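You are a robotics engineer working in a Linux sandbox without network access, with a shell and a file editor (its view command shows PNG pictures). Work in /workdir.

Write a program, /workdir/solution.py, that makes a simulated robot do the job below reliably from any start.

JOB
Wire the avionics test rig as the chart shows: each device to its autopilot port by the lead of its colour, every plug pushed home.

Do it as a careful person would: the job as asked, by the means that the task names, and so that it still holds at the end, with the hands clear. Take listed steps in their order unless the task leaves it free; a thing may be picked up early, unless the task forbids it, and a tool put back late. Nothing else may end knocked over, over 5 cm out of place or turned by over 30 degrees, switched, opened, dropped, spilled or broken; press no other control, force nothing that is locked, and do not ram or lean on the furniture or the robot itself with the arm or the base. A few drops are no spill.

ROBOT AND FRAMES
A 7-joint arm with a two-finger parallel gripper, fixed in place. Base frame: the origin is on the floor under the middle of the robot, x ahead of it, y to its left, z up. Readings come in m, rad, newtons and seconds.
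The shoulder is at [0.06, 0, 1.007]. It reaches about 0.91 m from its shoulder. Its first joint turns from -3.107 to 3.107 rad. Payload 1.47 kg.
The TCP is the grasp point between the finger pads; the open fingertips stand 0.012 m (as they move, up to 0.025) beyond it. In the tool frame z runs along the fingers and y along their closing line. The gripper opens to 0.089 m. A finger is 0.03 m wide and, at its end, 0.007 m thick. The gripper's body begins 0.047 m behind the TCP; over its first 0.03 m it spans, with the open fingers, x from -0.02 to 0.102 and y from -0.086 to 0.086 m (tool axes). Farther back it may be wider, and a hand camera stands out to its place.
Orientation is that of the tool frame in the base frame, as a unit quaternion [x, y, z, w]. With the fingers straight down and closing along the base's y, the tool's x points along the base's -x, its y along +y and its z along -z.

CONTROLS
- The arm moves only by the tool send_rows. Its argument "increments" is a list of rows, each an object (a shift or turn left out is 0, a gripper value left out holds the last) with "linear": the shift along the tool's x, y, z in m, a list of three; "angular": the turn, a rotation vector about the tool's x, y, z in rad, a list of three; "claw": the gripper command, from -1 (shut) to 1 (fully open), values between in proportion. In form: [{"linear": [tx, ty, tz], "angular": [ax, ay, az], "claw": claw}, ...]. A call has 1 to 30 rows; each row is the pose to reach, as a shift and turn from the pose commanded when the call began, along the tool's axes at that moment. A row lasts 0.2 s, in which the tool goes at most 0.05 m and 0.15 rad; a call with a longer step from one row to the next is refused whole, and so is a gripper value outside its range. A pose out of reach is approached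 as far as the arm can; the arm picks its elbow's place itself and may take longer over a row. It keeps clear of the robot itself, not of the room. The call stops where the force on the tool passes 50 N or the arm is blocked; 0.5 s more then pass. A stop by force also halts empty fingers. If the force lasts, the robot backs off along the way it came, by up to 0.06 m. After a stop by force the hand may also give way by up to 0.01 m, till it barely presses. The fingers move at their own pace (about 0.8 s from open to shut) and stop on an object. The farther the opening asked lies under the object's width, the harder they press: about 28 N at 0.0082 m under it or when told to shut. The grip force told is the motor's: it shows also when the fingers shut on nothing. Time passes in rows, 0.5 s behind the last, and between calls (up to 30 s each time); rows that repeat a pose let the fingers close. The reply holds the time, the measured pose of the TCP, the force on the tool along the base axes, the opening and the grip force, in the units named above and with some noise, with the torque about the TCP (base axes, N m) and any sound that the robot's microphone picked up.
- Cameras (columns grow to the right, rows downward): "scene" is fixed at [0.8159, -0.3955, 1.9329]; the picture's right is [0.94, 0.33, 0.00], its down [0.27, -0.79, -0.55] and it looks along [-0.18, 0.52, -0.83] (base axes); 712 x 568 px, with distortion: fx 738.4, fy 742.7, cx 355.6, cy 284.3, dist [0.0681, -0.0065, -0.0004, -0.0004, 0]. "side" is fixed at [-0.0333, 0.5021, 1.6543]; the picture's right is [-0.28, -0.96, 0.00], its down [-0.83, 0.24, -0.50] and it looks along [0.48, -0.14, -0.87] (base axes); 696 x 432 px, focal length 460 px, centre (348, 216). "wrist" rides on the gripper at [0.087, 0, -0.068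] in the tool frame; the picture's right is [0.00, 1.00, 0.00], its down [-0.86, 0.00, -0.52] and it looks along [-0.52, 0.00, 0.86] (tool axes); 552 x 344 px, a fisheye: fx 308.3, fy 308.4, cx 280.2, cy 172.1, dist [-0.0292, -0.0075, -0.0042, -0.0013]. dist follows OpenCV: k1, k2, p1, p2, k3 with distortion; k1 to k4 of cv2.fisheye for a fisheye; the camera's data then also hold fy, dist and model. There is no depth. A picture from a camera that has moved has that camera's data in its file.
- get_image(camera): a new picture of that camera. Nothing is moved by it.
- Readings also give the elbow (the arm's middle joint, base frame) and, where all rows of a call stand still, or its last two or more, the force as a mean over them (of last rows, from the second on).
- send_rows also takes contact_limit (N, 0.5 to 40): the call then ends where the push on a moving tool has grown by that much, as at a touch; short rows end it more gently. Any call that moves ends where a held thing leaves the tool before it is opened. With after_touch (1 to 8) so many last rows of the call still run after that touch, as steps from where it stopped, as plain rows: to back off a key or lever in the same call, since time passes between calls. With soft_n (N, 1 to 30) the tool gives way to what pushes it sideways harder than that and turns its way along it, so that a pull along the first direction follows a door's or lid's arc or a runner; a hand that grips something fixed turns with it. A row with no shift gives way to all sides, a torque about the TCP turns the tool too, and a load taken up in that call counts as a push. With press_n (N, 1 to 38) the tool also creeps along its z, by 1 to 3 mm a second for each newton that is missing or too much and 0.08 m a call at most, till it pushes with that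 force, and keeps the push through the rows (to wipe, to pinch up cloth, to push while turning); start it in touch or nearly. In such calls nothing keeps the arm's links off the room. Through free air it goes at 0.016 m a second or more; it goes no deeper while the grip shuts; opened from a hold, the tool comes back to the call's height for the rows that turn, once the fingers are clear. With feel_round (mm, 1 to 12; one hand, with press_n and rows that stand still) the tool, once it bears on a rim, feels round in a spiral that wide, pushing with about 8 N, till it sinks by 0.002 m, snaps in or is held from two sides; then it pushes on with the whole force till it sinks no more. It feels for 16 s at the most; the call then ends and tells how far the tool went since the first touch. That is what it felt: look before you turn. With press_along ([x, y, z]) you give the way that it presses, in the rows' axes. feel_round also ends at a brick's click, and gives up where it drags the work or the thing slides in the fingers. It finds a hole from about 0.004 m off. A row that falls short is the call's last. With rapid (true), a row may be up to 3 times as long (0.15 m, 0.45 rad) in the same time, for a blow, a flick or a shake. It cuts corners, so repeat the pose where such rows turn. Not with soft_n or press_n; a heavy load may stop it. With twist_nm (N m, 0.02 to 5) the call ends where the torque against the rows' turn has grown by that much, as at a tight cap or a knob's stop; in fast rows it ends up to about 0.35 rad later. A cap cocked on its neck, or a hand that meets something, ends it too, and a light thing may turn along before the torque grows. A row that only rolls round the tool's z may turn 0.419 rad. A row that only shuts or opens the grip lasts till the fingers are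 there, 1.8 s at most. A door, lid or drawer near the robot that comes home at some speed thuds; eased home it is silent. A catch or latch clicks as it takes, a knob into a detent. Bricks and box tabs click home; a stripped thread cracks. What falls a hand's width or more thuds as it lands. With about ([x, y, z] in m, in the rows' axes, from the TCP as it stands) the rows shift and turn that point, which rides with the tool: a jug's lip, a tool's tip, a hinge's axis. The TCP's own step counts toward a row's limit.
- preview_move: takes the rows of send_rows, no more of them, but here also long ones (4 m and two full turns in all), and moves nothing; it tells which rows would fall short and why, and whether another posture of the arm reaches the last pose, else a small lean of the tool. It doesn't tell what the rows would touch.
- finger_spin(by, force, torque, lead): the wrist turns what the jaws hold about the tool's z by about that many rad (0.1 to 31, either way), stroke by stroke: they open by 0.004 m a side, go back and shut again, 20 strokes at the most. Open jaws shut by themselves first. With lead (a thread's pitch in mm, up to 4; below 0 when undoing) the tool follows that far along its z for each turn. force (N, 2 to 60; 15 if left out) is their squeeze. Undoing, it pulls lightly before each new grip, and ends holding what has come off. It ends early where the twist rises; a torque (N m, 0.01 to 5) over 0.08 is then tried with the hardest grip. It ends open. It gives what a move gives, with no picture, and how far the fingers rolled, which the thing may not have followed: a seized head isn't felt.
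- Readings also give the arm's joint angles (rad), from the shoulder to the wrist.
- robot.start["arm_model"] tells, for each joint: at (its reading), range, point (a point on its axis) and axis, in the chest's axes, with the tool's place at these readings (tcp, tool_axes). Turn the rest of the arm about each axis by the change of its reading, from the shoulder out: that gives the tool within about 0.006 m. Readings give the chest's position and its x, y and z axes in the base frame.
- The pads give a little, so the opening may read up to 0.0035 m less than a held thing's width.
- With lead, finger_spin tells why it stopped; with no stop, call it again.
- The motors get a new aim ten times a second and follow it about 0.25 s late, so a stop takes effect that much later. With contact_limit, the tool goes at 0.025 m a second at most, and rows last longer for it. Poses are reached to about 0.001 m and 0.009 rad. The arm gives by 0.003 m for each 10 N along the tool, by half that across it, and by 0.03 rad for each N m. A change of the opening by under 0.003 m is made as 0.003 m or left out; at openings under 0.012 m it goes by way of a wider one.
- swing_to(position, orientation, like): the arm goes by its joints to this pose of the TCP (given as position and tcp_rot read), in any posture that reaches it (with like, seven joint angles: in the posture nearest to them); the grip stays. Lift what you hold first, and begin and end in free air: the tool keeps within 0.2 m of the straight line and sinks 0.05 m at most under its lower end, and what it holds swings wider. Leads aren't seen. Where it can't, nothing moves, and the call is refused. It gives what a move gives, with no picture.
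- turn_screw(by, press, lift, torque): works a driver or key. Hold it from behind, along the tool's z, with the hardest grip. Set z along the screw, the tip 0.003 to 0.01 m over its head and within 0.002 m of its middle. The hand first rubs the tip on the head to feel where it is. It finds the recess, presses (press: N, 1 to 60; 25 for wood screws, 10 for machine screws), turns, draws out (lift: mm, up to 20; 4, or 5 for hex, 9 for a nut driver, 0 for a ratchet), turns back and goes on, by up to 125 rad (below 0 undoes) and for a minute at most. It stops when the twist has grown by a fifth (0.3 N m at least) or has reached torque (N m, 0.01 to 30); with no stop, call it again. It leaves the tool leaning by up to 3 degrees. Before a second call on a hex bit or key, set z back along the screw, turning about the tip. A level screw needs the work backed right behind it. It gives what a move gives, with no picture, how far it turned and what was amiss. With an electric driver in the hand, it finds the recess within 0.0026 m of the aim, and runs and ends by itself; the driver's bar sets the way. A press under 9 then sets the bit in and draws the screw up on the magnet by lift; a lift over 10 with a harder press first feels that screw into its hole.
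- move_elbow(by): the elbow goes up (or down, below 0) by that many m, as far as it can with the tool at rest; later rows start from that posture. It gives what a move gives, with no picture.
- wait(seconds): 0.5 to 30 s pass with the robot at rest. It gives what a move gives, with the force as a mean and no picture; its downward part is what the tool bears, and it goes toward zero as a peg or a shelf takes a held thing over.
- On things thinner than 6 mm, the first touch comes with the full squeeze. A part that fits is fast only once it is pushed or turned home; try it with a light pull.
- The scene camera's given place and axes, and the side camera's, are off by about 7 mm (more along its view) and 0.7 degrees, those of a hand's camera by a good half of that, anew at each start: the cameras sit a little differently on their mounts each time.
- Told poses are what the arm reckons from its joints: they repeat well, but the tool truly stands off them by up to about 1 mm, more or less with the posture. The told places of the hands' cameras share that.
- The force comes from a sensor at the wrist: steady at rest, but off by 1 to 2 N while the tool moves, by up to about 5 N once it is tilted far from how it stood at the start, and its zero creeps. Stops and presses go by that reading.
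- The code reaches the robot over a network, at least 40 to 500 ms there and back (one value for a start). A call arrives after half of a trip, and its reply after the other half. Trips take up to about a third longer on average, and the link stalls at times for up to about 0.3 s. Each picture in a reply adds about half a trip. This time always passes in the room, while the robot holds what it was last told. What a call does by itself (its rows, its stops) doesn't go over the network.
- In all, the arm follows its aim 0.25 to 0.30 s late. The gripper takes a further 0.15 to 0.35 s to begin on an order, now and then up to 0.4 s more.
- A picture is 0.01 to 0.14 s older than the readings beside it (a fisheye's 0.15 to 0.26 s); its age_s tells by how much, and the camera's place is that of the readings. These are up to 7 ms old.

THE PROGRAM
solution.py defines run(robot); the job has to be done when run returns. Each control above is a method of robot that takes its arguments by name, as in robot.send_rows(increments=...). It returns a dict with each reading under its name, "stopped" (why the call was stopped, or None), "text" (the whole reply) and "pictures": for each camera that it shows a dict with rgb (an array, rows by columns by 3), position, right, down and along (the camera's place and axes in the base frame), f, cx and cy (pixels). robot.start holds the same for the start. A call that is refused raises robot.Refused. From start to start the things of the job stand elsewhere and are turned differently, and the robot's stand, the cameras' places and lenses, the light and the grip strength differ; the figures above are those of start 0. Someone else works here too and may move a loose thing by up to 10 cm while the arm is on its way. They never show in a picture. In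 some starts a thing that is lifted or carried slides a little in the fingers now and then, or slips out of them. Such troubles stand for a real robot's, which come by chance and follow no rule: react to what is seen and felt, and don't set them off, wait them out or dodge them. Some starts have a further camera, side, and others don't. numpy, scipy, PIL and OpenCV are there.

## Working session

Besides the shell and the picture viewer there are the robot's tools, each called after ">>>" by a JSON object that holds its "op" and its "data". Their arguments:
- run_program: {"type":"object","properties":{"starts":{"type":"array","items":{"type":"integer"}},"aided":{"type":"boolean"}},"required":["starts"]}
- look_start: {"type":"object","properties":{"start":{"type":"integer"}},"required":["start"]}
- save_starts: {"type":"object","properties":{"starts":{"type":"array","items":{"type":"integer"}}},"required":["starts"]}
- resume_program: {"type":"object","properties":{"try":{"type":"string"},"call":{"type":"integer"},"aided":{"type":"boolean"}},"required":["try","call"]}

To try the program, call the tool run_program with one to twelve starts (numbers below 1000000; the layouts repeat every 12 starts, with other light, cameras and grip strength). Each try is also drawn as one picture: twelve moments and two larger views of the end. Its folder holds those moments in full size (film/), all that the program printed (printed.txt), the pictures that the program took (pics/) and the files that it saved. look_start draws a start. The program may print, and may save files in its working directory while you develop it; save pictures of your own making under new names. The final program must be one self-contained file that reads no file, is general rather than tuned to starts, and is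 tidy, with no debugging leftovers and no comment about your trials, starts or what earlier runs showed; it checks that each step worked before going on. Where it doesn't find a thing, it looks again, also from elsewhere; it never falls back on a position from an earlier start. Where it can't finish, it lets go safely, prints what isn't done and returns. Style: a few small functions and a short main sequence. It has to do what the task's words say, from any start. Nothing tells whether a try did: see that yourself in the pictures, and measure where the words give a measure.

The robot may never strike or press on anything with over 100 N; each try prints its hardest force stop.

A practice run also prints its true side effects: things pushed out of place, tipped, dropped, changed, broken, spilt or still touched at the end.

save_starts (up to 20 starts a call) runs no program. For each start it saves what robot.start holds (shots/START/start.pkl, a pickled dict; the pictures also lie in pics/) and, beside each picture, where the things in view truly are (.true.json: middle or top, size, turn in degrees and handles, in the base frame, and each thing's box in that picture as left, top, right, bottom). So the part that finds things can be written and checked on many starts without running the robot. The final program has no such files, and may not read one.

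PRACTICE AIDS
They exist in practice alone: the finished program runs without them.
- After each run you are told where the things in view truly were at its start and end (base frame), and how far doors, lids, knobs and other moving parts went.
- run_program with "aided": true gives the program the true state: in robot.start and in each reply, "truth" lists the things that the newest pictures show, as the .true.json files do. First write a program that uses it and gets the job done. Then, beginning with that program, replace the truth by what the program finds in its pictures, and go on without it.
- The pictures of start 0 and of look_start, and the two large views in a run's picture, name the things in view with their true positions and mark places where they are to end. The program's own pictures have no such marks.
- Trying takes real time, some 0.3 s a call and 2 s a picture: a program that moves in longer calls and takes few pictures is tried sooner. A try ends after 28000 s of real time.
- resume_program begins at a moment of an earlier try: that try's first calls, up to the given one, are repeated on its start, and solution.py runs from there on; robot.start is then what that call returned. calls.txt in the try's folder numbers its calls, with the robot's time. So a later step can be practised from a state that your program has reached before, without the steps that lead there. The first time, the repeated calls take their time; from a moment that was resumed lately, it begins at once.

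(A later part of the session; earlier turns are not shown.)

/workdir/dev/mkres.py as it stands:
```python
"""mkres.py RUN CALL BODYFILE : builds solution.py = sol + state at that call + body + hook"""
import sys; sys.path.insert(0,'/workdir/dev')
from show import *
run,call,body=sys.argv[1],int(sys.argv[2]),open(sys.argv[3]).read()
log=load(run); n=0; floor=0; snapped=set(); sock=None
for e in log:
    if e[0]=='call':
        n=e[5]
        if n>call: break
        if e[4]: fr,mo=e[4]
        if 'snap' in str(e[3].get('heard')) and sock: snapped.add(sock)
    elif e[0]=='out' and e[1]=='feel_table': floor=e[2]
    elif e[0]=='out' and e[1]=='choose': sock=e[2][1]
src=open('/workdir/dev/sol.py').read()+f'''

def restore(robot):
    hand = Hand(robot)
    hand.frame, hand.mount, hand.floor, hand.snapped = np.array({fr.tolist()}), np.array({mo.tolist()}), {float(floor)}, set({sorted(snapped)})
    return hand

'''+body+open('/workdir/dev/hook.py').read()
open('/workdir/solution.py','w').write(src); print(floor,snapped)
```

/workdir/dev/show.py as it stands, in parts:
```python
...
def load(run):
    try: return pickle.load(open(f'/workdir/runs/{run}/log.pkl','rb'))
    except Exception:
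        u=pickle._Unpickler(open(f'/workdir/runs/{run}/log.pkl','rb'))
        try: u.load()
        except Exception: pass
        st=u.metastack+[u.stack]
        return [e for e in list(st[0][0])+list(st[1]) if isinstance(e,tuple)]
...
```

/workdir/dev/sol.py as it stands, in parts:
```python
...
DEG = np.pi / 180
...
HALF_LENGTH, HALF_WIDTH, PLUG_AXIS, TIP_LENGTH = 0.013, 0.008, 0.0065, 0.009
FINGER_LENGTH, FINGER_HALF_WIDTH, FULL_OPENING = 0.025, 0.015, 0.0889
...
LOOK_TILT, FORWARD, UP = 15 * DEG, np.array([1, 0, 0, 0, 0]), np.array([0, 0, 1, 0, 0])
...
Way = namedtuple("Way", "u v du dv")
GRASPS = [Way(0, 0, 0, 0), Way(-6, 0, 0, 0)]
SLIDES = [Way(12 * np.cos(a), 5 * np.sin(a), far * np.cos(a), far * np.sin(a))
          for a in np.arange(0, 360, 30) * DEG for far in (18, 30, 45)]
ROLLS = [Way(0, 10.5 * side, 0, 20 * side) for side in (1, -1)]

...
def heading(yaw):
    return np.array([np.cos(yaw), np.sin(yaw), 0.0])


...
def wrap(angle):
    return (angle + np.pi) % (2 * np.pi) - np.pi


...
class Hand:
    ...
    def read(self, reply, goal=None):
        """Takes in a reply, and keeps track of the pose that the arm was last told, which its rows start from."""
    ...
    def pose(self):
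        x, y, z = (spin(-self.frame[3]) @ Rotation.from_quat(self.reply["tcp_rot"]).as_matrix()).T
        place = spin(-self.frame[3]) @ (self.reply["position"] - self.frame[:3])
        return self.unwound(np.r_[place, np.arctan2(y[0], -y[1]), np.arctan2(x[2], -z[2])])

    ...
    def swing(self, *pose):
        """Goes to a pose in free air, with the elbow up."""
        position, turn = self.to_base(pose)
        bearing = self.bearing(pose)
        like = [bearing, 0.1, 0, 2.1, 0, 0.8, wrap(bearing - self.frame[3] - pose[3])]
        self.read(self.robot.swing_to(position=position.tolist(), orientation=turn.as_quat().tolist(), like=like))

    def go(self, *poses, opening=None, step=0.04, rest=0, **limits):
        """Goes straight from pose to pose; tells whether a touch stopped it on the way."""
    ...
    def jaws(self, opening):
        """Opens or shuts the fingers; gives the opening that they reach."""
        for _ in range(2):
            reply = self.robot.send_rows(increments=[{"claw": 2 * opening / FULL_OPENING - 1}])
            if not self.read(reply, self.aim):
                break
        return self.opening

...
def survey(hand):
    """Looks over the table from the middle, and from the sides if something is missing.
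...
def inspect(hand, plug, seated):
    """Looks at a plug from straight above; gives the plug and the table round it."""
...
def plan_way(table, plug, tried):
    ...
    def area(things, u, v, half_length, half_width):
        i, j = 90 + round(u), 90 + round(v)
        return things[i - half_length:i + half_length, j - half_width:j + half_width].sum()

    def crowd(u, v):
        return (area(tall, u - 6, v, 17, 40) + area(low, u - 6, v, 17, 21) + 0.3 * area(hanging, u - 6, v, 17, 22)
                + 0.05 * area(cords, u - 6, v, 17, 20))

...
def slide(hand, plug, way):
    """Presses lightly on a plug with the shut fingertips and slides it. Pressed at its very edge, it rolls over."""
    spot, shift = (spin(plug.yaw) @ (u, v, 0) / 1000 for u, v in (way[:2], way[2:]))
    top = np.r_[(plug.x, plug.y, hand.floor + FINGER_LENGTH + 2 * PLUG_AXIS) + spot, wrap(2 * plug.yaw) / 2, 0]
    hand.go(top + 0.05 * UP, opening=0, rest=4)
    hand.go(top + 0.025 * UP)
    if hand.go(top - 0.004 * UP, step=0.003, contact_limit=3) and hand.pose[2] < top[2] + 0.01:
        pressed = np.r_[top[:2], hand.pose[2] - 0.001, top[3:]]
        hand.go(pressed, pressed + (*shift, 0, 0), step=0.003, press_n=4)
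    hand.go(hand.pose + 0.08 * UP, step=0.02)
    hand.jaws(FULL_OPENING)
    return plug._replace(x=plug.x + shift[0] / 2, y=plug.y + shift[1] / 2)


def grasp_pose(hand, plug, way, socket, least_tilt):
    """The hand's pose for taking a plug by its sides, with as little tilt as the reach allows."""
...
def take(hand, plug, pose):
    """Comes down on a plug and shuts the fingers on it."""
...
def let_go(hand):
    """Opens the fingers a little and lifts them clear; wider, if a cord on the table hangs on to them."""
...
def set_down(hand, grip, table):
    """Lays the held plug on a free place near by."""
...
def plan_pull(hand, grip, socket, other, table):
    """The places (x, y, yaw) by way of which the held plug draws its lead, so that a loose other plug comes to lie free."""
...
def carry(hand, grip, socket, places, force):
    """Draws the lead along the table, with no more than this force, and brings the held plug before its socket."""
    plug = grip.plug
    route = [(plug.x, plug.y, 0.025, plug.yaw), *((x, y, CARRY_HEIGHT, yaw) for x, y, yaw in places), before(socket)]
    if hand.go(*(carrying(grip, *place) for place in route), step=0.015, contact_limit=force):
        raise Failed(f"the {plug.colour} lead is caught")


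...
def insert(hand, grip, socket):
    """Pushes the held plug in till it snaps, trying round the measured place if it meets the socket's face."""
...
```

View /workdir/tmp/a.png

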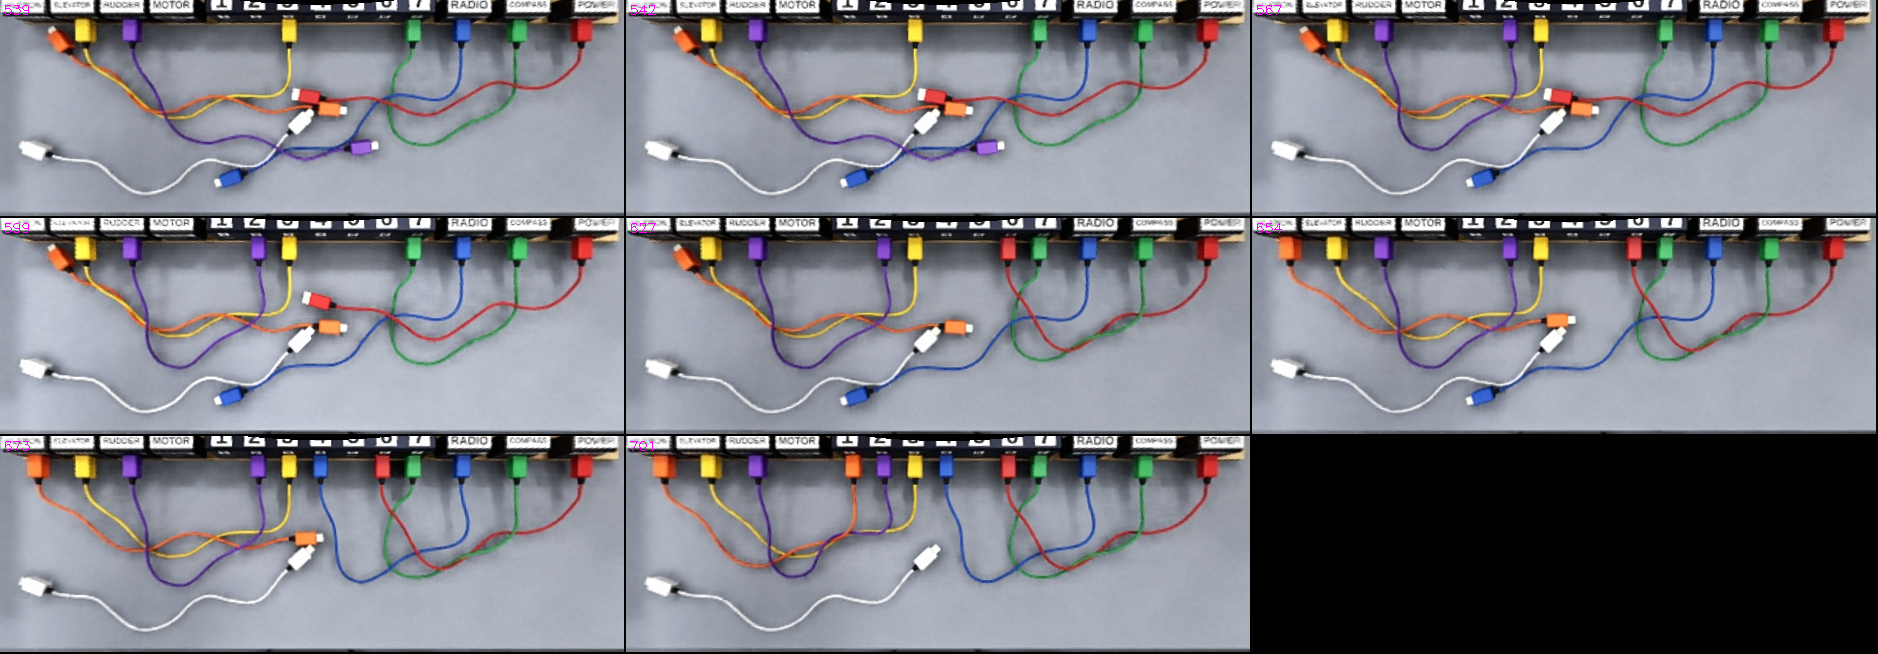

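```bash
cd /workdir; python dev/show.py 016_start33 30 52 | cut -c1-150; cat > dev/x_roll.py <<'EOF'
def run(robot):
    hand = restore(robot)
    global HALF_WIDTH
    for colour, y0, socket, sides in (("green", 0.06, "COMPASS", (1, 1)), ("yellow", -0.03, "ELEVATOR", (-1, 1))):
        table, _ = survey(hand)
        plug = min((p for p in table.plugs if p.colour == colour), key=lambda p: abs(p.y - y0))
        for k, side in enumerate(sides):
            for attempt in range(3):
                plug, _ = inspect(hand, plug, set()); print(plug)
                plug = slide(hand, plug, Way(0, side * ((12.5, 13.5, 11.5) if k == 0 else (10.5, 11.5, 9.5))[attempt], 0, side * 20))
                plug, _ = inspect(hand, plug, set())
                try:
                    grip = None
                    grip = take(hand, plug, grasp_pose(hand, plug, GRASPS[0], socket, 6))
                except Failed as e: print(e)
                w = hand.opening; print(colour, k, side, attempt, w)
                if k == 1 and grip: break
                let_go(hand); hand.jaws(FULL_OPENING)
                if k == 0 and w < 0.014: break
        try:
            if grip:
                carry(hand, grip, socket, plan_pull(hand, grip, socket, None, table), 5); insert(hand, grip, socket); print('inserted')
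        except Failed as e: print(e); set_down(hand, grip, table)
        let_go(hand)
EOF
python dev/mkres.py 013_start33 43 dev/x_roll.py
```

```text
  30 pic
< inspect r(-90,13,81°,1.48) o(-106,-11,-96°,1.27) w(-124,27,-45°,1.50) w(-203,-41,87°,0.94) w(-182,-46,39°,0.87) r(-90,13,81°,1.48) 2 3 7 COMPASS ELE
> plan_way o(-106,-11,-96°,1.27) w(-124,27,-45°,1.50) w(-203,-41,87°,0.94) w(-182,-46,39°,0.87) r(-90,13,81°,1.48) 2 3 7 COMPASS ELEVATOR POWER RADIO 
< plan_way -0.0000 -5.0000 -0.0000 -18.0000
> slide r(-90,13,81°,1.48) -0.0000 -5.0000 -0.0000 -18.0000
  31 1080s -85.1 12.5 88.0 81.2 0.0 w0.0 F -0 1 0 J3=-0.0     
  32 1081s -84.9 12.6 62.7 81.2 0.0 w0.0 F 0 1 1 J3=-0.0     
  33 1084s -84.6 12.5 37.9 81.2 0.0 w0.0 F 0 1 1 J3=-0.0 lim3  STOP  
  34 1086s -68.3 9.2 37.1 80.6 0.1 w0.0 F 0 1 1 J3=-0.0     
  35 1087s -69.0 9.2 116.8 80.6 0.1 w0.0 F 1 0 0 J3=-0.0     
  36 1089s -68.6 8.9 116.8 80.7 0.1 w88.8 F 1 1 0 J3=-0.0     
< slide r(-81,12,81°,1.48)
> inspect r(-81,12,81°,1.48) 
  37 1090s -89.6 -41.6 99.8 81.1 14.9 w88.8 F 0 2 1 J3=0.0  swing_to   
  38 1092s -89.0 -42.8 99.9 81.1 14.8 w88.8 F 0 1 0 J3=0.0  wait   
  39 pic
< inspect r(-86,9,78°,1.46) o(-106,-11,-96°,1.24) w(-124,27,-45°,1.48) w(-194,-42,93°,0.83) r(-86,9,78°,1.46) 2 3 7 COMPASS ELEVATOR POWER RADIO RUDDE
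> plan_way o(-106,-11,-96°,1.24) w(-124,27,-45°,1.48) w(-194,-42,93°,0.83) r(-86,9,78°,1.46) 2 3 7 COMPASS ELEVATOR POWER RADIO RUDDER r(-86,9,78°,1.4
< plan_way -6.0000 -4.3301 -9.0000 -15.5885
> slide r(-86,9,78°,1.46) -6.0000 -4.3301 -9.0000 -15.5885
  40 1094s -82.6 1.1 88.5 77.9 -0.0 w0.0 F 1 1 1 J3=-0.1     
  41 1095s -83.2 1.6 63.9 77.9 0.1 w0.0 F 0 1 1 J3=-0.1     
  42 1098s -82.9 1.3 37.8 77.9 -0.0 w0.0 F -0 0 1 J3=-0.1 lim3  STOP  
  43 1100s -69.9 -9.0 37.8 78.0 0.3 w0.0 F -1 2 4 J3=-0.1     
  44 1102s -70.3 -10.3 116.9 78.0 0.1 w0.0 F 0 0 0 J3=-0.1     
  45 1103s -69.9 -10.2 116.5 78.0 0.1 w88.8 F 0 1 0 J3=-0.1     
< slide r(-79,3,78°,1.46)
> inspect r(-79,3,78°,1.46) 
  46 1105s -90.6 -50.8 99.9 78.2 15.1 w88.8 F 0 -0 0 J3=0.0  swing_to   
  47 1106s -90.8 -51.2 100.2 78.2 15.1 w88.8 F 0 0 0 J3=0.0  wait   
  48 pic
< inspect r(-74,-0,75°,1.46) o(-106,-10,-93°,1.22) w(-124,27,-45°,1.50) r(-74,-0,75°,1.46) 2 3 7 COMPASS ELEVATOR POWER RADIO RUDDER
> plan_way o(-106,-10,-93°,1.22) w(-124,27,-45°,1.50) r(-74,-0,75°,1.46) 2 3 7 COMPASS ELEVATOR POWER RADIO RUDDER r(-74,-0,75°,1.46) -0.0000 -5.0000 
< plan_way 0 0 0 0
> take r(-74,-0,75°,1.46) [-0.0766 -0.0087 0.0311 1.3090 0.1047]
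  49 1108s -76.0 -9.0 86.5 74.8 6.0 w26.5 F 0 0 1 J3=-0.0     
  50 1109s -77.0 -8.8 60.7 74.8 6.1 w26.5 F 0 0 0 J3=-0.0     
  51 1111s -76.5 -8.7 40.0 74.8 5.9 w26.5 F 0 1 1 J3=-0.0 lim3  STOP  
! take something is in the way at the red plug
! pick_up something is in the way at the red plug
> let_go 
  52 1113s -76.5 -8.7 39.9 74.8 5.9 w34.5 F 0 1 1 J3=-0.0     
0.0001715296016105046 set()
```

>>> {"op": "resume_program", "data": {"try": "runs/013_start33", "call": 43, "aided": true}}

```text
start 33: the program ran to its end; ended at 423 s after 182 calls; force stops 0; side effects: none; picture: runs/017_start33/film.png
truly, at the start (base frame, m): orange lead middle [0.553, -0.273, 0.732]; orange plug middle [0.55, -0.093, 0.736], turned 1.0 degrees; orange plug middle [0.556, -0.452, 0.736], turned -179.0 degrees; yellow lead middle [0.631, -0.244, 0.732]; yellow plug middle [0.666, -0.068, 0.736], turned -11.0 degrees; yellow plug middle [0.597, -0.42, 0.736], turned 169.0 degrees; purple lead middle [0.515, -0.249, 0.732]; purple plug middle [0.51, -0.069, 0.736], turned 2.0 degrees; purple plug middle [0.521, -0.428, 0.736], turned -178.0 degrees; white lead middle [0.561, 0.187, 0.732]; white plug middle [0.558, 0.366, 0.736], turned 1.0 degrees; white plug middle [0.564, 0.008, 0.736], turned -179.0 degrees; blue lead middle [0.559, 0.116, 0.737]; blue plug middle [0.539, 0.295, 0.736], turned 8.0 degrees; blue plug middle [0.59, -0.059, 0.736], turned -172.0 degrees; green lead middle [0.672, 0.211, 0.732]
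truly, at the end (base frame, m): orange lead middle [0.553, -0.273, 0.732]; orange plug middle [0.55, -0.093, 0.736], turned 1.0 degrees; orange plug middle [0.556, -0.452, 0.736], turned -179.0 degrees; yellow lead middle [0.627, 0.09, 0.744]; yellow plug middle [0.697, 0.24, 0.76], turned -90.0 degrees; yellow plug middle [0.598, -0.095, 0.736], turned 167.0 degrees; purple lead middle [0.515, -0.249, 0.732]; purple plug middle [0.51, -0.069, 0.736], turned 2.0 degrees; purple plug middle [0.521, -0.428, 0.736], turned -178.0 degrees; white lead middle [0.561, 0.187, 0.732]; white plug middle [0.558, 0.366, 0.736], turned 1.0 degrees; white plug middle [0.564, 0.008, 0.736], turned -179.0 degrees; blue lead middle [0.559, 0.116, 0.737]; blue plug middle [0.539, 0.295, 0.736], turned 8.0 degrees; blue plug middle [0.59, -0.059, 0.736], turned -172.0 degrees; green lead middle [0.626, -0.123, 0.741]
Plug(colour='green', x=np.float64(-0.06499999999999972), y=np.float64(0.06500000000000061), yaw=np.float64(-1.8325957145940461), score=np.float32(1.4772512))
green 0 1 0 0.0161
Plug(colour='green', x=np.float64(-0.06534074173710883), y=np.float64(0.06541180954897563), yaw=np.float64(-1.7802358370342162), score=np.float32(1.4662137))
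green 0 1 1 0.0161
Plug(colour='green', x=np.float64(-0.06055926572977055), y=np.float64(0.06433269264079826), yaw=np.float64(-1.8849555921538759), score=np.float32(1.4689747))
green 0 1 2 0.0161
Plug(colour='green', x=np.float64(-0.0610487005668188), y=np.float64(0.06424252269704901), yaw=np.float64(-1.8325957145940461), score=np.float32(1.4706264))
green 1 1 0 0.0161
inserted
Plug(colour='yellow', x=np.float64(-0.043999999999999706), y=np.float64(-0.033999999999999475), yaw=np.float64(1.361356816555577), score=np.float32(1.4483188))
yellow 0 -1 0 0.0161
Plug(colour='yellow', x=np.float64(-0.04221852399266143), y=np.float64(-0.03407911690817683), yaw=np.float64(1.361356816555577), score=np.float32(1.4207739))
yellow 0 -1 1 0.0161
Plug(colour='yellow', x=np.float64(-0.04243704798532316), y=np.float64(-0.03415823381635419), yaw=np.float64(1.361356816555577), score=np.float32(1.4300671))
yellow 0 -1 2 0.0161
Plug(colour='yellow', x=np.float64(-0.046655571977984894), y=np.float64(-0.033237350724531545), yaw=np.float64(1.413716694115407), score=np.float32(1.4187037))
yellow 1 1 0 0.0161
inserted
real 1117
```

```bash
cd /workdir; python dev/show.py 017_start33 | grep -A5 "^> slide" | grep -E "slide|STOP|lim|F" | cut -c1-120 | awk '/slide/{print;n=0;next}{n++; if(n==3||n==4)print}'; echo; python dev/show.py 016_start33 | grep -A5 "^> slide" | cut -c1-120 | awk '/slide/{print;n=0;next}{n++; if(n==3||n==4)print}'; python - <<'EOF'
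import sys; sys.path.insert(0,'/workdir/dev')
from sv import *
run='016_start33'; log=load(run); ims=[]
for e in log:
    if e[0]=='call' and 'position' not in e[3] and e[5] in (30,39,48,61,70): ims.append(e[3]['pictures']['wrist']['rgb'][60:300,130:430])
cv2.imwrite('/workdir/tmp/a.png',np.hstack(ims)[...,::-1])
EOF
```

```text
> slide g(-65,65,-105°,1.48) 0 12.5000 0 20
  12 94s -53.0 61.9 63.5 74.8 -0.0 w0.0 F 0 1 1 J3=0.3     
  13 97s -52.4 62.2 37.9 74.8 -0.1 w0.0 F -0 0 1 J3=0.3 lim3  STOP  
> slide g(-65,65,-102°,1.47) 0 13.5000 0 20
  33 135s -51.6 63.4 63.6 78.1 0.2 w0.0 F -0 1 1 J3=0.3     
  34 138s -51.9 63.1 37.7 78.2 0.1 w0.0 F -0 1 1 J3=0.3 lim3  STOP  
> slide g(-61,64,-108°,1.47) 0 11.5000 0 20
  54 176s -49.5 60.6 62.9 72.4 -0.2 w0.0 F 0 0 0 J3=0.3     
  55 179s -49.6 60.2 38.2 72.4 -0.2 w0.0 F 0 0 1 J3=0.3 lim3  STOP  
> slide g(-61,64,-105°,1.47) 0 10.5000 0 20
  75 216s -51.3 61.8 62.4 75.1 -0.2 w0.0 F 0 0 0 J3=0.3     
  76 219s -50.0 61.4 38.0 75.0 -0.2 w0.0 F -0 0 1 J3=0.3 lim3  STOP  
> slide y(-44,-34,78°,1.45) 0 -12.5000 0 -20
  104 284s -31.4 -36.7 38.0 77.9 0.0 w0.0 F -0 0 1 J3=-0.0 lim3  STOP  
  105 286s -17.7 -39.2 33.3 78.2 0.3 w0.0 F -19 3 11 J3=-0.0     
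> slide y(-42,-34,78°,1.42) 0 -13.5000 0 -20
  124 315s -28.7 -36.6 37.7 77.8 -0.0 w0.0 F 0 0 1 J3=-0.0 lim3  STOP  
  125 317s -17.6 -39.1 33.2 78.5 0.2 w0.0 F -26 4 11 J3=-0.0     
> slide y(-42,-34,78°,1.43) 0 -11.5000 0 -20
  144 346s -31.3 -36.5 38.0 78.0 -0.1 w0.0 F -0 0 1 J3=-0.1 lim3  STOP  
  145 349s -16.9 -39.0 33.9 78.3 0.5 w0.0 F -21 4 12 J3=-0.0     
> slide y(-47,-33,81°,1.42) 0 10.5000 0 20
  164 379s -56.8 -31.8 38.0 81.0 -0.1 w0.0 F 0 1 0 J3=-0.0 lim3  STOP  
  165 381s -77.4 -28.1 30.2 81.0 0.1 w0.0 F -0 1 0 J3=-0.0     

> slide r(-90,13,81°,1.48) -0.0000 -5.0000 -0.0000 -18.0000
  33 1084s -84.6 12.5 37.9 81.2 0.0 w0.0 F 0 1 1 J3=-0.0 lim3  STOP  
  34 1086s -68.3 9.2 37.1 80.6 0.1 w0.0 F 0 1 1 J3=-0.0     
> slide r(-86,9,78°,1.46) -6.0000 -4.3301 -9.0000 -15.5885
  42 1098s -82.9 1.3 37.8 77.9 -0.0 w0.0 F -0 0 1 J3=-0.1 lim3  STOP  
  43 1100s -69.9 -9.0 37.8 78.0 0.3 w0.0 F -1 2 4 J3=-0.1     
> slide r(-75,0,75°,1.46) -10.3923 -2.5000 -15.5885 -9.0000
  64 1136s -76.1 -10.3 38.0 74.8 0.0 w0.0 F 0 1 1 J3=-0.0 lim3  STOP  
  65 1138s -69.2 -26.8 37.9 75.1 0.2 w0.0 F 0 2 4 J3=-0.0     
> slide o(-22,323,36°,1.27) -6.0000 4.3301 -9.0000 15.5885
  91 1186s -29.3 323.3 38.0 36.0 0.1 w0.0 F 1 1 1 J3=-0.0 lim3  STOP  
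  92 1188s -45.2 331.4 38.2 36.2 0.3 w0.0 F 1 1 5 J3=-0.0     
> slide o(-97,19,-87°,1.43) 6.0000 4.3301 9.0000 15.5885
  136 1275s -92.5 12.6 38.1 -87.0 -0.1 w0.0 F 1 0 1 J3=0.0 lim3  STOP  
  137 1278s -76.5 5.3 37.9 -87.0 -0.2 w0.0 F -0 2 3 J3=0.0     
```

View /workdir/tmp/a.png

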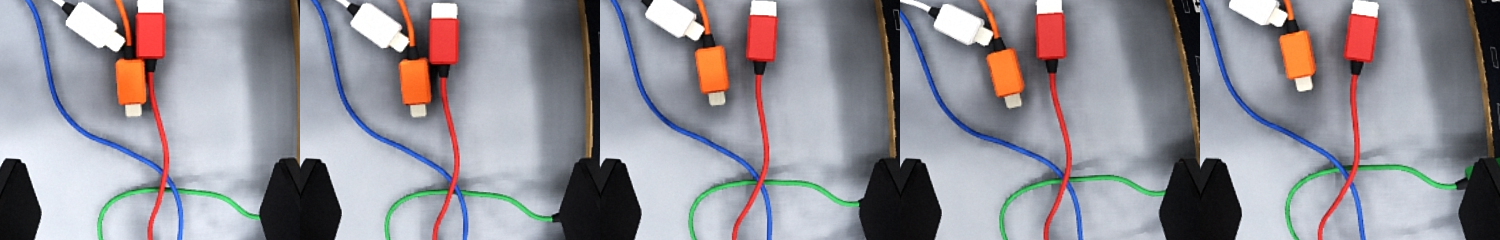

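```bash
cd /workdir; python - <<'EOF'
s=open('dev/sol.py').read()
def rep(a,b,n=1):
    global s
    assert s.count(a)==n,(a,s.count(a)); s=s.replace(a,b)
rep("hand.go(pressed, pressed + (*shift, 0, 0), step=0.003, press_n=4)","hand.go(*[pressed] * 4, pressed + (*shift, 0, 0), step=0.003, rest=1, press_n=5, soft_n=7)")
rep("area(low, u - 6, v, 17, 21)","area(low, u - 6, v, 17, 23)")
rep("5 * np.sin(a), far","4 * np.sin(a), far")
rep("Way(0, 10.5 * side, 0, 20 * side)","Way(0, 10 * side, 0, 18 * side)")
open('dev/sol.py','w').write(s)
EOF
cat > dev/x_roll.py <<'EOF'
def upend(hand, plug):
    yaw = wrap(2 * (plug.yaw + np.pi / 2)) / 2
    def at(z, tilt):
        t = tilt * DEG
        return np.r_[np.array([plug.x, plug.y, z]) - 0.025 * (np.sin(t) * heading(yaw) - (0, 0, np.cos(t))), yaw, t]
    hand.go(at(0.07, 0), opening=0.036, rest=4); hand.go(at(0.03, 0)); hand.go(at(0.009, 0), step=0.005, contact_limit=3)
    print(' ends', hand.jaws(0))
    hand.go(at(0.05, 0), at(0.04, -58), step=0.01)
    print(hand.go(at(0.008, -58), step=0.003, contact_limit=3), hand.pose)
    hand.jaws(0.06)
    hand.go(hand.pose + 0.06 * UP, at(0.1, 0), step=0.02); hand.jaws(FULL_OPENING)
    return np.sign(-heading(yaw) @ heading(plug.yaw + np.pi / 2))

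def probe(hand, plug, socket):
    plug, _ = inspect(hand, plug, set())
    try: return plug, take(hand, plug, grasp_pose(hand, plug, GRASPS[0], socket, 6))
    except Failed as e: print(' ', e, hand.opening)
    let_go(hand); hand.jaws(FULL_OPENING)
    return plug, None

def run(robot):
    hand = restore(robot)
    for colour, y0, socket, way in (("green", 0.06, "COMPASS", 1), ("orange", -0.06, "AILERON", -1), ("red", 0.06, "POWER", 1)):
        table, _ = survey(hand)
        plug = min((p for p in table.plugs if p.colour == colour), key=lambda p: abs(p.y - y0))
        plug, _ = inspect(hand, plug, set()); print(plug)
        s = upend(hand, plug)
        plug, grip = probe(hand, plug, socket)
        for v in (10, 8, 11.5):
            if grip: break
            plug, _ = inspect(hand, plug, set())
            plug = slide(hand, plug, Way(0, v * way, 0, 18 * way)); print(' rolled', v, way, s)
            plug, grip = probe(hand, plug, socket)
        try:
            if grip:
                carry(hand, grip, socket, plan_pull(hand, grip, socket, None, table), 5); insert(hand, grip, socket); print('inserted')
        except Failed as e: print(e); set_down(hand, grip, table)
        let_go(hand)
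EOF
python dev/mkres.py 013_start33 43 dev/x_roll.py
```

```text
0.0001715296016105046 set()
```

>>> {"op": "resume_program", "data": {"try": "runs/013_start33", "call": 43, "aided": true}}

```text
start 33: the program ran to its end; ended at 96 s after 14 calls; force stops 0; side effects: rig green lead b is still touched; picture: runs/018_start33/film.png
truly, at the start (base frame, m): orange lead middle [0.553, -0.273, 0.732]; orange plug middle [0.55, -0.093, 0.736], turned 1.0 degrees; orange plug middle [0.556, -0.452, 0.736], turned -179.0 degrees; yellow lead middle [0.631, -0.244, 0.732]; yellow plug middle [0.666, -0.068, 0.736], turned -11.0 degrees; yellow plug middle [0.597, -0.42, 0.736], turned 169.0 degrees; purple lead middle [0.515, -0.249, 0.732]; purple plug middle [0.51, -0.069, 0.736], turned 2.0 degrees; purple plug middle [0.521, -0.428, 0.736], turned -178.0 degrees; white lead middle [0.561, 0.187, 0.732]; white plug middle [0.558, 0.366, 0.736], turned 1.0 degrees; white plug middle [0.564, 0.008, 0.736], turned -179.0 degrees; blue lead middle [0.559, 0.116, 0.737]; blue plug middle [0.539, 0.295, 0.736], turned 8.0 degrees; blue plug middle [0.59, -0.059, 0.736], turned -172.0 degrees; green lead middle [0.672, 0.211, 0.732]
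truly, at the end (base frame, m): orange lead middle [0.553, -0.273, 0.732]; orange plug middle [0.55, -0.093, 0.736], turned 1.0 degrees; orange plug middle [0.556, -0.452, 0.736], turned -179.0 degrees; yellow lead middle [0.631, -0.244, 0.732]; yellow plug middle [0.666, -0.068, 0.736], turned -11.0 degrees; yellow plug middle [0.597, -0.42, 0.736], turned 169.0 degrees; purple lead middle [0.515, -0.249, 0.732]; purple plug middle [0.51, -0.069, 0.736], turned 2.0 degrees; purple plug middle [0.521, -0.428, 0.736], turned -178.0 degrees; white lead middle [0.561, 0.187, 0.732]; white plug middle [0.558, 0.366, 0.736], turned 1.0 degrees; white plug middle [0.564, 0.008, 0.736], turned -179.0 degrees; blue lead middle [0.559, 0.116, 0.737]; blue plug middle [0.539, 0.295, 0.736], turned 8.0 degrees; blue plug middle [0.59, -0.059, 0.736], turned -172.0 degrees; green lead middle [0.67, 0.211, 0.74]
Plug(colour='green', x=np.float64(-0.06499999999999972), y=np.float64(0.06500000000000061), yaw=np.float64(-1.8325957145940461), score=np.float32(1.4834139))
 ends 0.026
Traceback (most recent call last):
  File "solution.py", line 914, in run
    try: _run(_Robot(robot))
         ~~~~^^^^^^^^^^^^^^^
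  File "solution.py", line 855, in run
    s = upend(hand, plug)
  File "solution.py", line 836, in upend
    hand.go(at(0.05, 0), at(0.04, -58), step=0.01)
    ~~~~~~~^^^^^^^^^^^^^^^^^^^^^^^^^^^^^^^^^^^^^^^
  File "solution.py", line 420, in go
    stopped = self.read(self.robot.send_rows(increments=rows, **limits), part[-1])
  File "solution.py", line 369, in read
    raise Failed("a pose is out of the arm's reach")
<run_path>.Failed: a pose is out of the arm's reach

real 72
```

```bash
cd /workdir; python - <<'EOF'
s=open('dev/x_roll.py').read()
s=s.replace("yaw = wrap(2 * (plug.yaw + np.pi / 2)) / 2","yaw = wrap(2 * (plug.yaw + np.pi / 2)) / 2; yaw -= np.sign(yaw) * np.pi")
s=s.replace("    hand.go(at(0.07, 0), opening","    hand.swing(*at(0.1, 0))\n    hand.go(at(0.07, 0), opening")
s=s.replace('("orange", -0.06, "AILERON", -1), ("red", 0.06, "POWER", 1))','("orange", -0.06, "AILERON", -1), ("yellow", -0.03, "ELEVATOR", 1))')
s=s.replace('("green", 0.06, "COMPASS", 1)','("green", 0.06, "COMPASS", -1)')
open('dev/x_roll.py','w').write(s)
EOF
python dev/mkres.py 013_start33 43 dev/x_roll.py
```

```text
0.0001715296016105046 set()
```

>>> {"op": "resume_program", "data": {"try": "runs/013_start33", "call": 43, "aided": true}}

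```text
start 33: the program ran to its end; ended at 178 s after 47 calls; force stops 0; side effects: rig orange lead a is still touched; picture: runs/019_start33/film.png
truly, at the start (base frame, m): orange lead middle [0.553, -0.273, 0.732]; orange plug middle [0.55, -0.093, 0.736], turned 1.0 degrees; orange plug middle [0.556, -0.452, 0.736], turned -179.0 degrees; yellow lead middle [0.631, -0.244, 0.732]; yellow plug middle [0.666, -0.068, 0.736], turned -11.0 degrees; yellow plug middle [0.597, -0.42, 0.736], turned 169.0 degrees; purple lead middle [0.515, -0.249, 0.732]; purple plug middle [0.51, -0.069, 0.736], turned 2.0 degrees; purple plug middle [0.521, -0.428, 0.736], turned -178.0 degrees; white lead middle [0.561, 0.187, 0.732]; white plug middle [0.558, 0.366, 0.736], turned 1.0 degrees; white plug middle [0.564, 0.008, 0.736], turned -179.0 degrees; blue lead middle [0.559, 0.116, 0.737]; blue plug middle [0.539, 0.295, 0.736], turned 8.0 degrees; blue plug middle [0.59, -0.059, 0.736], turned -172.0 degrees; green lead middle [0.672, 0.211, 0.732]
truly, at the end (base frame, m): orange lead middle [0.549, -0.272, 0.741]; orange plug middle [0.544, -0.092, 0.765], turned 0.0 degrees; orange plug middle [0.556, -0.452, 0.736], turned -179.0 degrees; yellow lead middle [0.631, -0.244, 0.732]; yellow plug middle [0.666, -0.068, 0.736], turned -11.0 degrees; yellow plug middle [0.597, -0.42, 0.736], turned 169.0 degrees; purple lead middle [0.515, -0.249, 0.732]; purple plug middle [0.51, -0.069, 0.736], turned 2.0 degrees; purple plug middle [0.521, -0.428, 0.736], turned -178.0 degrees; white lead middle [0.561, 0.187, 0.732]; white plug middle [0.558, 0.366, 0.736], turned 1.0 degrees; white plug middle [0.564, 0.008, 0.736], turned -179.0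 degrees; blue lead middle [0.559, 0.116, 0.737]; blue plug middle [0.539, 0.295, 0.736], turned 8.0 degrees; blue plug middle [0.59, -0.059, 0.736], turned -172.0 degrees; green lead middle [0.622, -0.132, 0.738]
Plug(colour='green', x=np.float64(-0.06499999999999972), y=np.float64(0.06500000000000061), yaw=np.float64(-1.8325957145940461), score=np.float32(1.474684))
 ends 0.026
True [-0.08649593  0.07068988  0.04617153  2.87930475 -1.00352206]
inserted
Plug(colour='orange', x=np.float64(-0.1589999999999998), y=np.float64(-0.0589999999999995), yaw=np.float64(1.5707963267948966), score=np.float32(1.4464113))
 ends 0.026
Traceback (most recent call last):
  File "solution.py", line 915, in run
    try: _run(_Robot(robot))
         ~~~~^^^^^^^^^^^^^^^
  File "solution.py", line 856, in run
    s = upend(hand, plug)
  File "solution.py", line 837, in upend
    hand.go(at(0.05, 0), at(0.04, -58), step=0.01)
    ~~~~~~~^^^^^^^^^^^^^^^^^^^^^^^^^^^^^^^^^^^^^^^
  File "solution.py", line 420, in go
    stopped = self.read(self.robot.send_rows(increments=rows, **limits), part[-1])
  File "solution.py", line 369, in read
    raise Failed("a pose is out of the arm's reach")
<run_path>.Failed: a pose is out of the arm's reach

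real 354
```

```bash
cd /workdir; python - <<'EOF'
s=open('dev/sol.py').read()
s=s.replace("step=0.003, rest=1, press_n=5, soft_n=7)","step=0.002, rest=1, press_n=5, soft_n=7)")
open('dev/sol.py','w').write(s)
s=open('dev/x_roll.py').read()
i=s.index('def probe')
s='''def upend(hand, plug, side):
    n = side * heading(plug.yaw + np.pi / 2)
    top = np.r_[(plug.x, plug.y, hand.floor + FINGER_LENGTH + 2 * PLUG_AXIS) + 0.0115 * n, wrap(2 * plug.yaw) / 2, 0]
    hand.go(top + 0.05 * UP, opening=0, rest=4); hand.go(top + 0.025 * UP)
    hand.go(top - 0.004 * UP, step=0.003, contact_limit=3)
    p = np.r_[top[:2], hand.pose[2] - 0.001, top[3:]]
    arc = [p + np.r_[0.0135 * (np.sin(t) + np.sin(15 * DEG)) * n, 0, 0] + (0.0135 * np.cos(t) - 0.013) * UP for t in np.linspace(-15, 60, 20) * DEG]
    hand.go(p, p, p, *arc, press_n=4, soft_n=7); print(' arc', (hand.pose - p)[:3], hand.reply['wrist_force'], hand.reply['stopped'])
    hand.go(hand.pose + 0.08 * UP, step=0.02); hand.jaws(FULL_OPENING)
    return side

'''+s[i:]
s=s.replace("s = upend(hand, plug)","s = upend(hand, plug, s0)").replace("for colour, y0, socket, way in","for colour, y0, socket, way, s0 in")
s=s.replace('(("green", 0.06, "COMPASS", -1), ("orange", -0.06, "AILERON", -1), ("yellow", -0.03, "ELEVATOR", 1))','(("green", 0.06, "COMPASS", -1, -1), ("orange", -0.06, "AILERON", 1, -1), ("purple", -0.03, "RUDDER", -1, -1))')
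open('dev/x_roll.py','w').write(s)
EOF
python dev/mkres.py 013_start33 43 dev/x_roll.py
```

```text
0.0001715296016105046 set()
```

>>> {"op": "resume_program", "data": {"try": "runs/013_start33", "call": 43, "aided": true}}

```text
start 33: the program ran to its end; ended at 299 s after 89 calls; force stops 0; side effects: none; picture: runs/020_start33/film.png
truly, at the start (base frame, m): orange lead middle [0.553, -0.273, 0.732]; orange plug middle [0.55, -0.093, 0.736], turned 1.0 degrees; orange plug middle [0.556, -0.452, 0.736], turned -179.0 degrees; yellow lead middle [0.631, -0.244, 0.732]; yellow plug middle [0.666, -0.068, 0.736], turned -11.0 degrees; yellow plug middle [0.597, -0.42, 0.736], turned 169.0 degrees; purple lead middle [0.515, -0.249, 0.732]; purple plug middle [0.51, -0.069, 0.736], turned 2.0 degrees; purple plug middle [0.521, -0.428, 0.736], turned -178.0 degrees; white lead middle [0.561, 0.187, 0.732]; white plug middle [0.558, 0.366, 0.736], turned 1.0 degrees; white plug middle [0.564, 0.008, 0.736], turned -179.0 degrees; blue lead middle [0.559, 0.116, 0.737]; blue plug middle [0.539, 0.295, 0.736], turned 8.0 degrees; blue plug middle [0.59, -0.059, 0.736], turned -172.0 degrees; green lead middle [0.672, 0.211, 0.732]
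truly, at the end (base frame, m): orange lead middle [0.598, 0.164, 0.741]; orange plug middle [0.697, 0.295, 0.76], turned -90.0 degrees; orange plug middle [0.551, -0.011, 0.736], turned 168.0 degrees; yellow lead middle [0.631, -0.244, 0.732]; yellow plug middle [0.666, -0.068, 0.736], turned -11.0 degrees; yellow plug middle [0.597, -0.42, 0.736], turned 169.0 degrees; purple lead middle [0.591, 0.055, 0.744]; purple plug middle [0.697, 0.185, 0.76], turned -90.0 degrees; purple plug middle [0.544, -0.12, 0.736], turned 171.0 degrees; white lead middle [0.564, 0.19, 0.732]; white plug middle [0.558, 0.366, 0.736], turned 1.0 degrees; white plug middle [0.567, 0.013, 0.736], turned 178.0 degrees; blue lead middle [0.567, 0.118, 0.737]; blue plug middle [0.539, 0.295, 0.736], turned 8.0 degrees; blue plug middle [0.59, -0.059, 0.736], turned 176.0 degrees; green lead middle [0.623, -0.132, 0.739]
Plug(colour='green', x=np.float64(-0.06499999999999972), y=np.float64(0.06500000000000061), yaw=np.float64(-1.8325957145940461), score=np.float32(1.463399))
 arc [-0.01598626  0.00402002 -0.012     ] [-0.3, 1.3, 2.5] None
inserted
Plug(colour='orange', x=np.float64(-0.1589999999999998), y=np.float64(-0.0589999999999995), yaw=np.float64(1.5707963267948966), score=np.float32(1.4262173))
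 arc [ 1.48521008e-02 -5.61603919e-05 -1.19000000e-02] [-3.1, 1.6, 6.8] None
inserted
Plug(colour='purple', x=np.float64(-0.19999999999999984), y=np.float64(-0.034999999999999476), yaw=np.float64(1.5707963267948966), score=np.float32(1.4939077))
 arc [ 0.01438    -0.00020758 -0.0119    ] [-4.4, 1.1, 7.5] None
inserted
real 802
```

```bash
cd /workdir; python dev/show.py 020_start33 | grep -E -A14 "^> inspect" | grep -v -E "pic$|wait" | cut -c1-110 | sed -n '1,14p'; python dev/show.py 020_start33 | grep -E "^< inspect" | cut -c1-40; python dev/show.py 019_start33 | grep -E "^< inspect" | cut -c1-40
```

```text
> inspect g(-65,66,-105°,1.45) 
  7 84s -50.5 118.8 99.4 -105.1 14.8 w88.3 F -0 0 0 J3=-0.4  swing_to   
< inspect g(-65,65,-105°,1.46) w(-147,44,-96°,1.00) g(-65,65,-105°,1.46) r(-110,58,-93°,1.41) 
  10 92s -75.8 68.4 88.0 75.1 -0.3 w0.0 F 0 0 0 J3=0.3     
  11 93s -75.9 68.4 88.0 75.0 -0.3 w0.0 F -0 0 1 J3=0.3     
  12 94s -76.2 68.0 63.7 75.1 0.1 w0.0 F -0 0 0 J3=0.3     
  13 97s -75.5 67.9 37.9 75.1 0.1 w0.0 F -0 0 0 J3=0.3 lim3  STOP  
  14 102s -92.1 72.0 24.9 75.1 0.1 w0.0 F -0 1 2 J3=0.3     
  15 104s -92.1 72.2 103.9 75.1 0.1 w0.0 F -0 1 0 J3=0.3     
  16 106s -91.7 72.0 104.2 75.1 0.1 w88.8 F 0 1 0 J3=0.3     
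> inspect g(-65,65,-105°,1.46) 
  17 110s -50.6 118.4 99.7 -105.1 14.9 w88.8 F 0 0 0 J3=-0.3  swing_to   
< inspect g(-67,66,-105°,1.46) w(-147,44,-96°,1.04) g(-67,66,-105°,1.46) r(-113,55,-93°,1.40) 
> take g(-67,66,-105°,1.46) [-0.0648 0.0742 0.0311 -1.8326 0.1047]
< inspect g(-65,65,-105°,1.46) w(-147,44
< inspect g(-67,66,-105°,1.46) w(-147,44
< inspect o(-159,-59,90°,1.43) o(-159,-5
< inspect o(-160,-59,93°,1.42) o(-160,-5
< inspect p(-200,-35,90°,1.49) o(-159,19
< inspect p(-198,-35,90°,1.50) p(-198,-3
< inspect g(-65,65,-105°,1.47) w(-147,44
< inspect g(-57,61,-102°,1.48) w(-147,44
< inspect o(-159,-59,90°,1.45) o(-159,-5
```

```bash
cd /workdir; python - <<'EOF'
s=open('dev/x_roll.py').read()
i=s.index('def probe')
s='''def upend(hand, plug, side):
    yaw = wrap(2 * (plug.yaw + np.pi / 2)) / 2
    def at(z, tilt, dx=0):
        t = tilt * DEG
        return np.r_[np.array([plug.x + dx, plug.y, z + hand.floor]) - 0.025 * (np.sin(t) * heading(yaw) - (0, 0, np.cos(t))), yaw, t]
    hand.swing(*at(0.1, -20))
    hand.go(at(0.07, -25), opening=0.036, rest=4); hand.go(at(0.03, -25)); hand.go(at(0.0105, -25), step=0.005, contact_limit=3)
    print(' ends', hand.jaws(0))
    hand.go(at(0.04, -25), at(0.04, 45), step=0.01)
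    print(hand.go(at(0.006, 45), step=0.003, contact_limit=3), hand.pose)
    hand.jaws(0.06)
    hand.go(hand.pose + 0.06 * UP, at(0.1, 0), step=0.02); hand.jaws(FULL_OPENING)
    return np.sign(heading(yaw) @ heading(plug.yaw + np.pi / 2))

'''+s[i:]
s=s.replace('(("green", 0.06, "COMPASS", -1, -1), ("orange", -0.06, "AILERON", 1, -1), ("purple", -0.03, "RUDDER", -1, -1))','(("orange", -0.06, "AILERON", 1, -1), ("purple", -0.03, "RUDDER", -1, -1))')
s=s.replace("for v in (10, 8, 11.5)","for v in (9, 7, 11)")
open('dev/x_roll.py','w').write(s)
EOF
python dev/mkres.py 013_start33 43 dev/x_roll.py
```

```text
0.0001715296016105046 set()
```

>>> {"op": "resume_program", "data": {"try": "runs/013_start33", "call": 43, "aided": true}}

```text
start 33: the program ran to its end; ended at 229 s after 69 calls; force stops 0; side effects: none; picture: runs/021_start33/film.png
truly, at the start (base frame, m): orange lead middle [0.553, -0.273, 0.732]; orange plug middle [0.55, -0.093, 0.736], turned 1.0 degrees; orange plug middle [0.556, -0.452, 0.736], turned -179.0 degrees; yellow lead middle [0.631, -0.244, 0.732]; yellow plug middle [0.666, -0.068, 0.736], turned -11.0 degrees; yellow plug middle [0.597, -0.42, 0.736], turned 169.0 degrees; purple lead middle [0.515, -0.249, 0.732]; purple plug middle [0.51, -0.069, 0.736], turned 2.0 degrees; purple plug middle [0.521, -0.428, 0.736], turned -178.0 degrees; white lead middle [0.561, 0.187, 0.732]; white plug middle [0.558, 0.366, 0.736], turned 1.0 degrees; white plug middle [0.564, 0.008, 0.736], turned -179.0 degrees; blue lead middle [0.559, 0.116, 0.737]; blue plug middle [0.539, 0.295, 0.736], turned 8.0 degrees; blue plug middle [0.59, -0.059, 0.736], turned -172.0 degrees; green lead middle [0.672, 0.211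, 0.732]
truly, at the end (base frame, m): orange lead middle [0.598, 0.164, 0.741]; orange plug middle [0.697, 0.295, 0.76], turned -90.0 degrees; orange plug middle [0.552, -0.011, 0.736], turned 169.0 degrees; yellow lead middle [0.631, -0.244, 0.732]; yellow plug middle [0.666, -0.068, 0.736], turned -11.0 degrees; yellow plug middle [0.597, -0.42, 0.736], turned 169.0 degrees; purple lead middle [0.592, 0.057, 0.745]; purple plug middle [0.697, 0.185, 0.76], turned -90.0 degrees; purple plug middle [0.549, -0.118, 0.736], turned 172.0 degrees; white lead middle [0.564, 0.19, 0.732]; white plug middle [0.558, 0.366, 0.736], turned 1.0 degrees; white plug middle [0.567, 0.013, 0.736], turned 179.0 degrees; blue lead middle [0.567, 0.118, 0.736]; blue plug middle [0.539, 0.295, 0.736], turned 8.0 degrees; blue plug middle [0.59, -0.059, 0.737], turned 175.0 degrees; green lead middle [0.672, 0.211, 0.732]
Plug(colour='orange', x=np.float64(-0.1589999999999998), y=np.float64(-0.0589999999999995), yaw=np.float64(1.5707963267948966), score=np.float32(1.4299244))
 ends 0.026
True [-0.17644834 -0.05940487  0.03027153  0.00361042  0.78403304]
inserted
Plug(colour='purple', x=np.float64(-0.19999999999999984), y=np.float64(-0.034999999999999476), yaw=np.float64(1.6231562043547265), score=np.float32(1.4899827))
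 ends 0.026
True [-0.21751985 -0.03505676  0.03007153  0.05715245  0.7821865 ]
inserted
real 608
```

```bash
cd /workdir; cp dev/sol.py dev/sol_v6.py; cat dev/sol.py dev/hook.py > solution.py; python -m pyflakes dev/sol.py 2>&1 | head
```

```text
python3.13: No module named pyflakes
```

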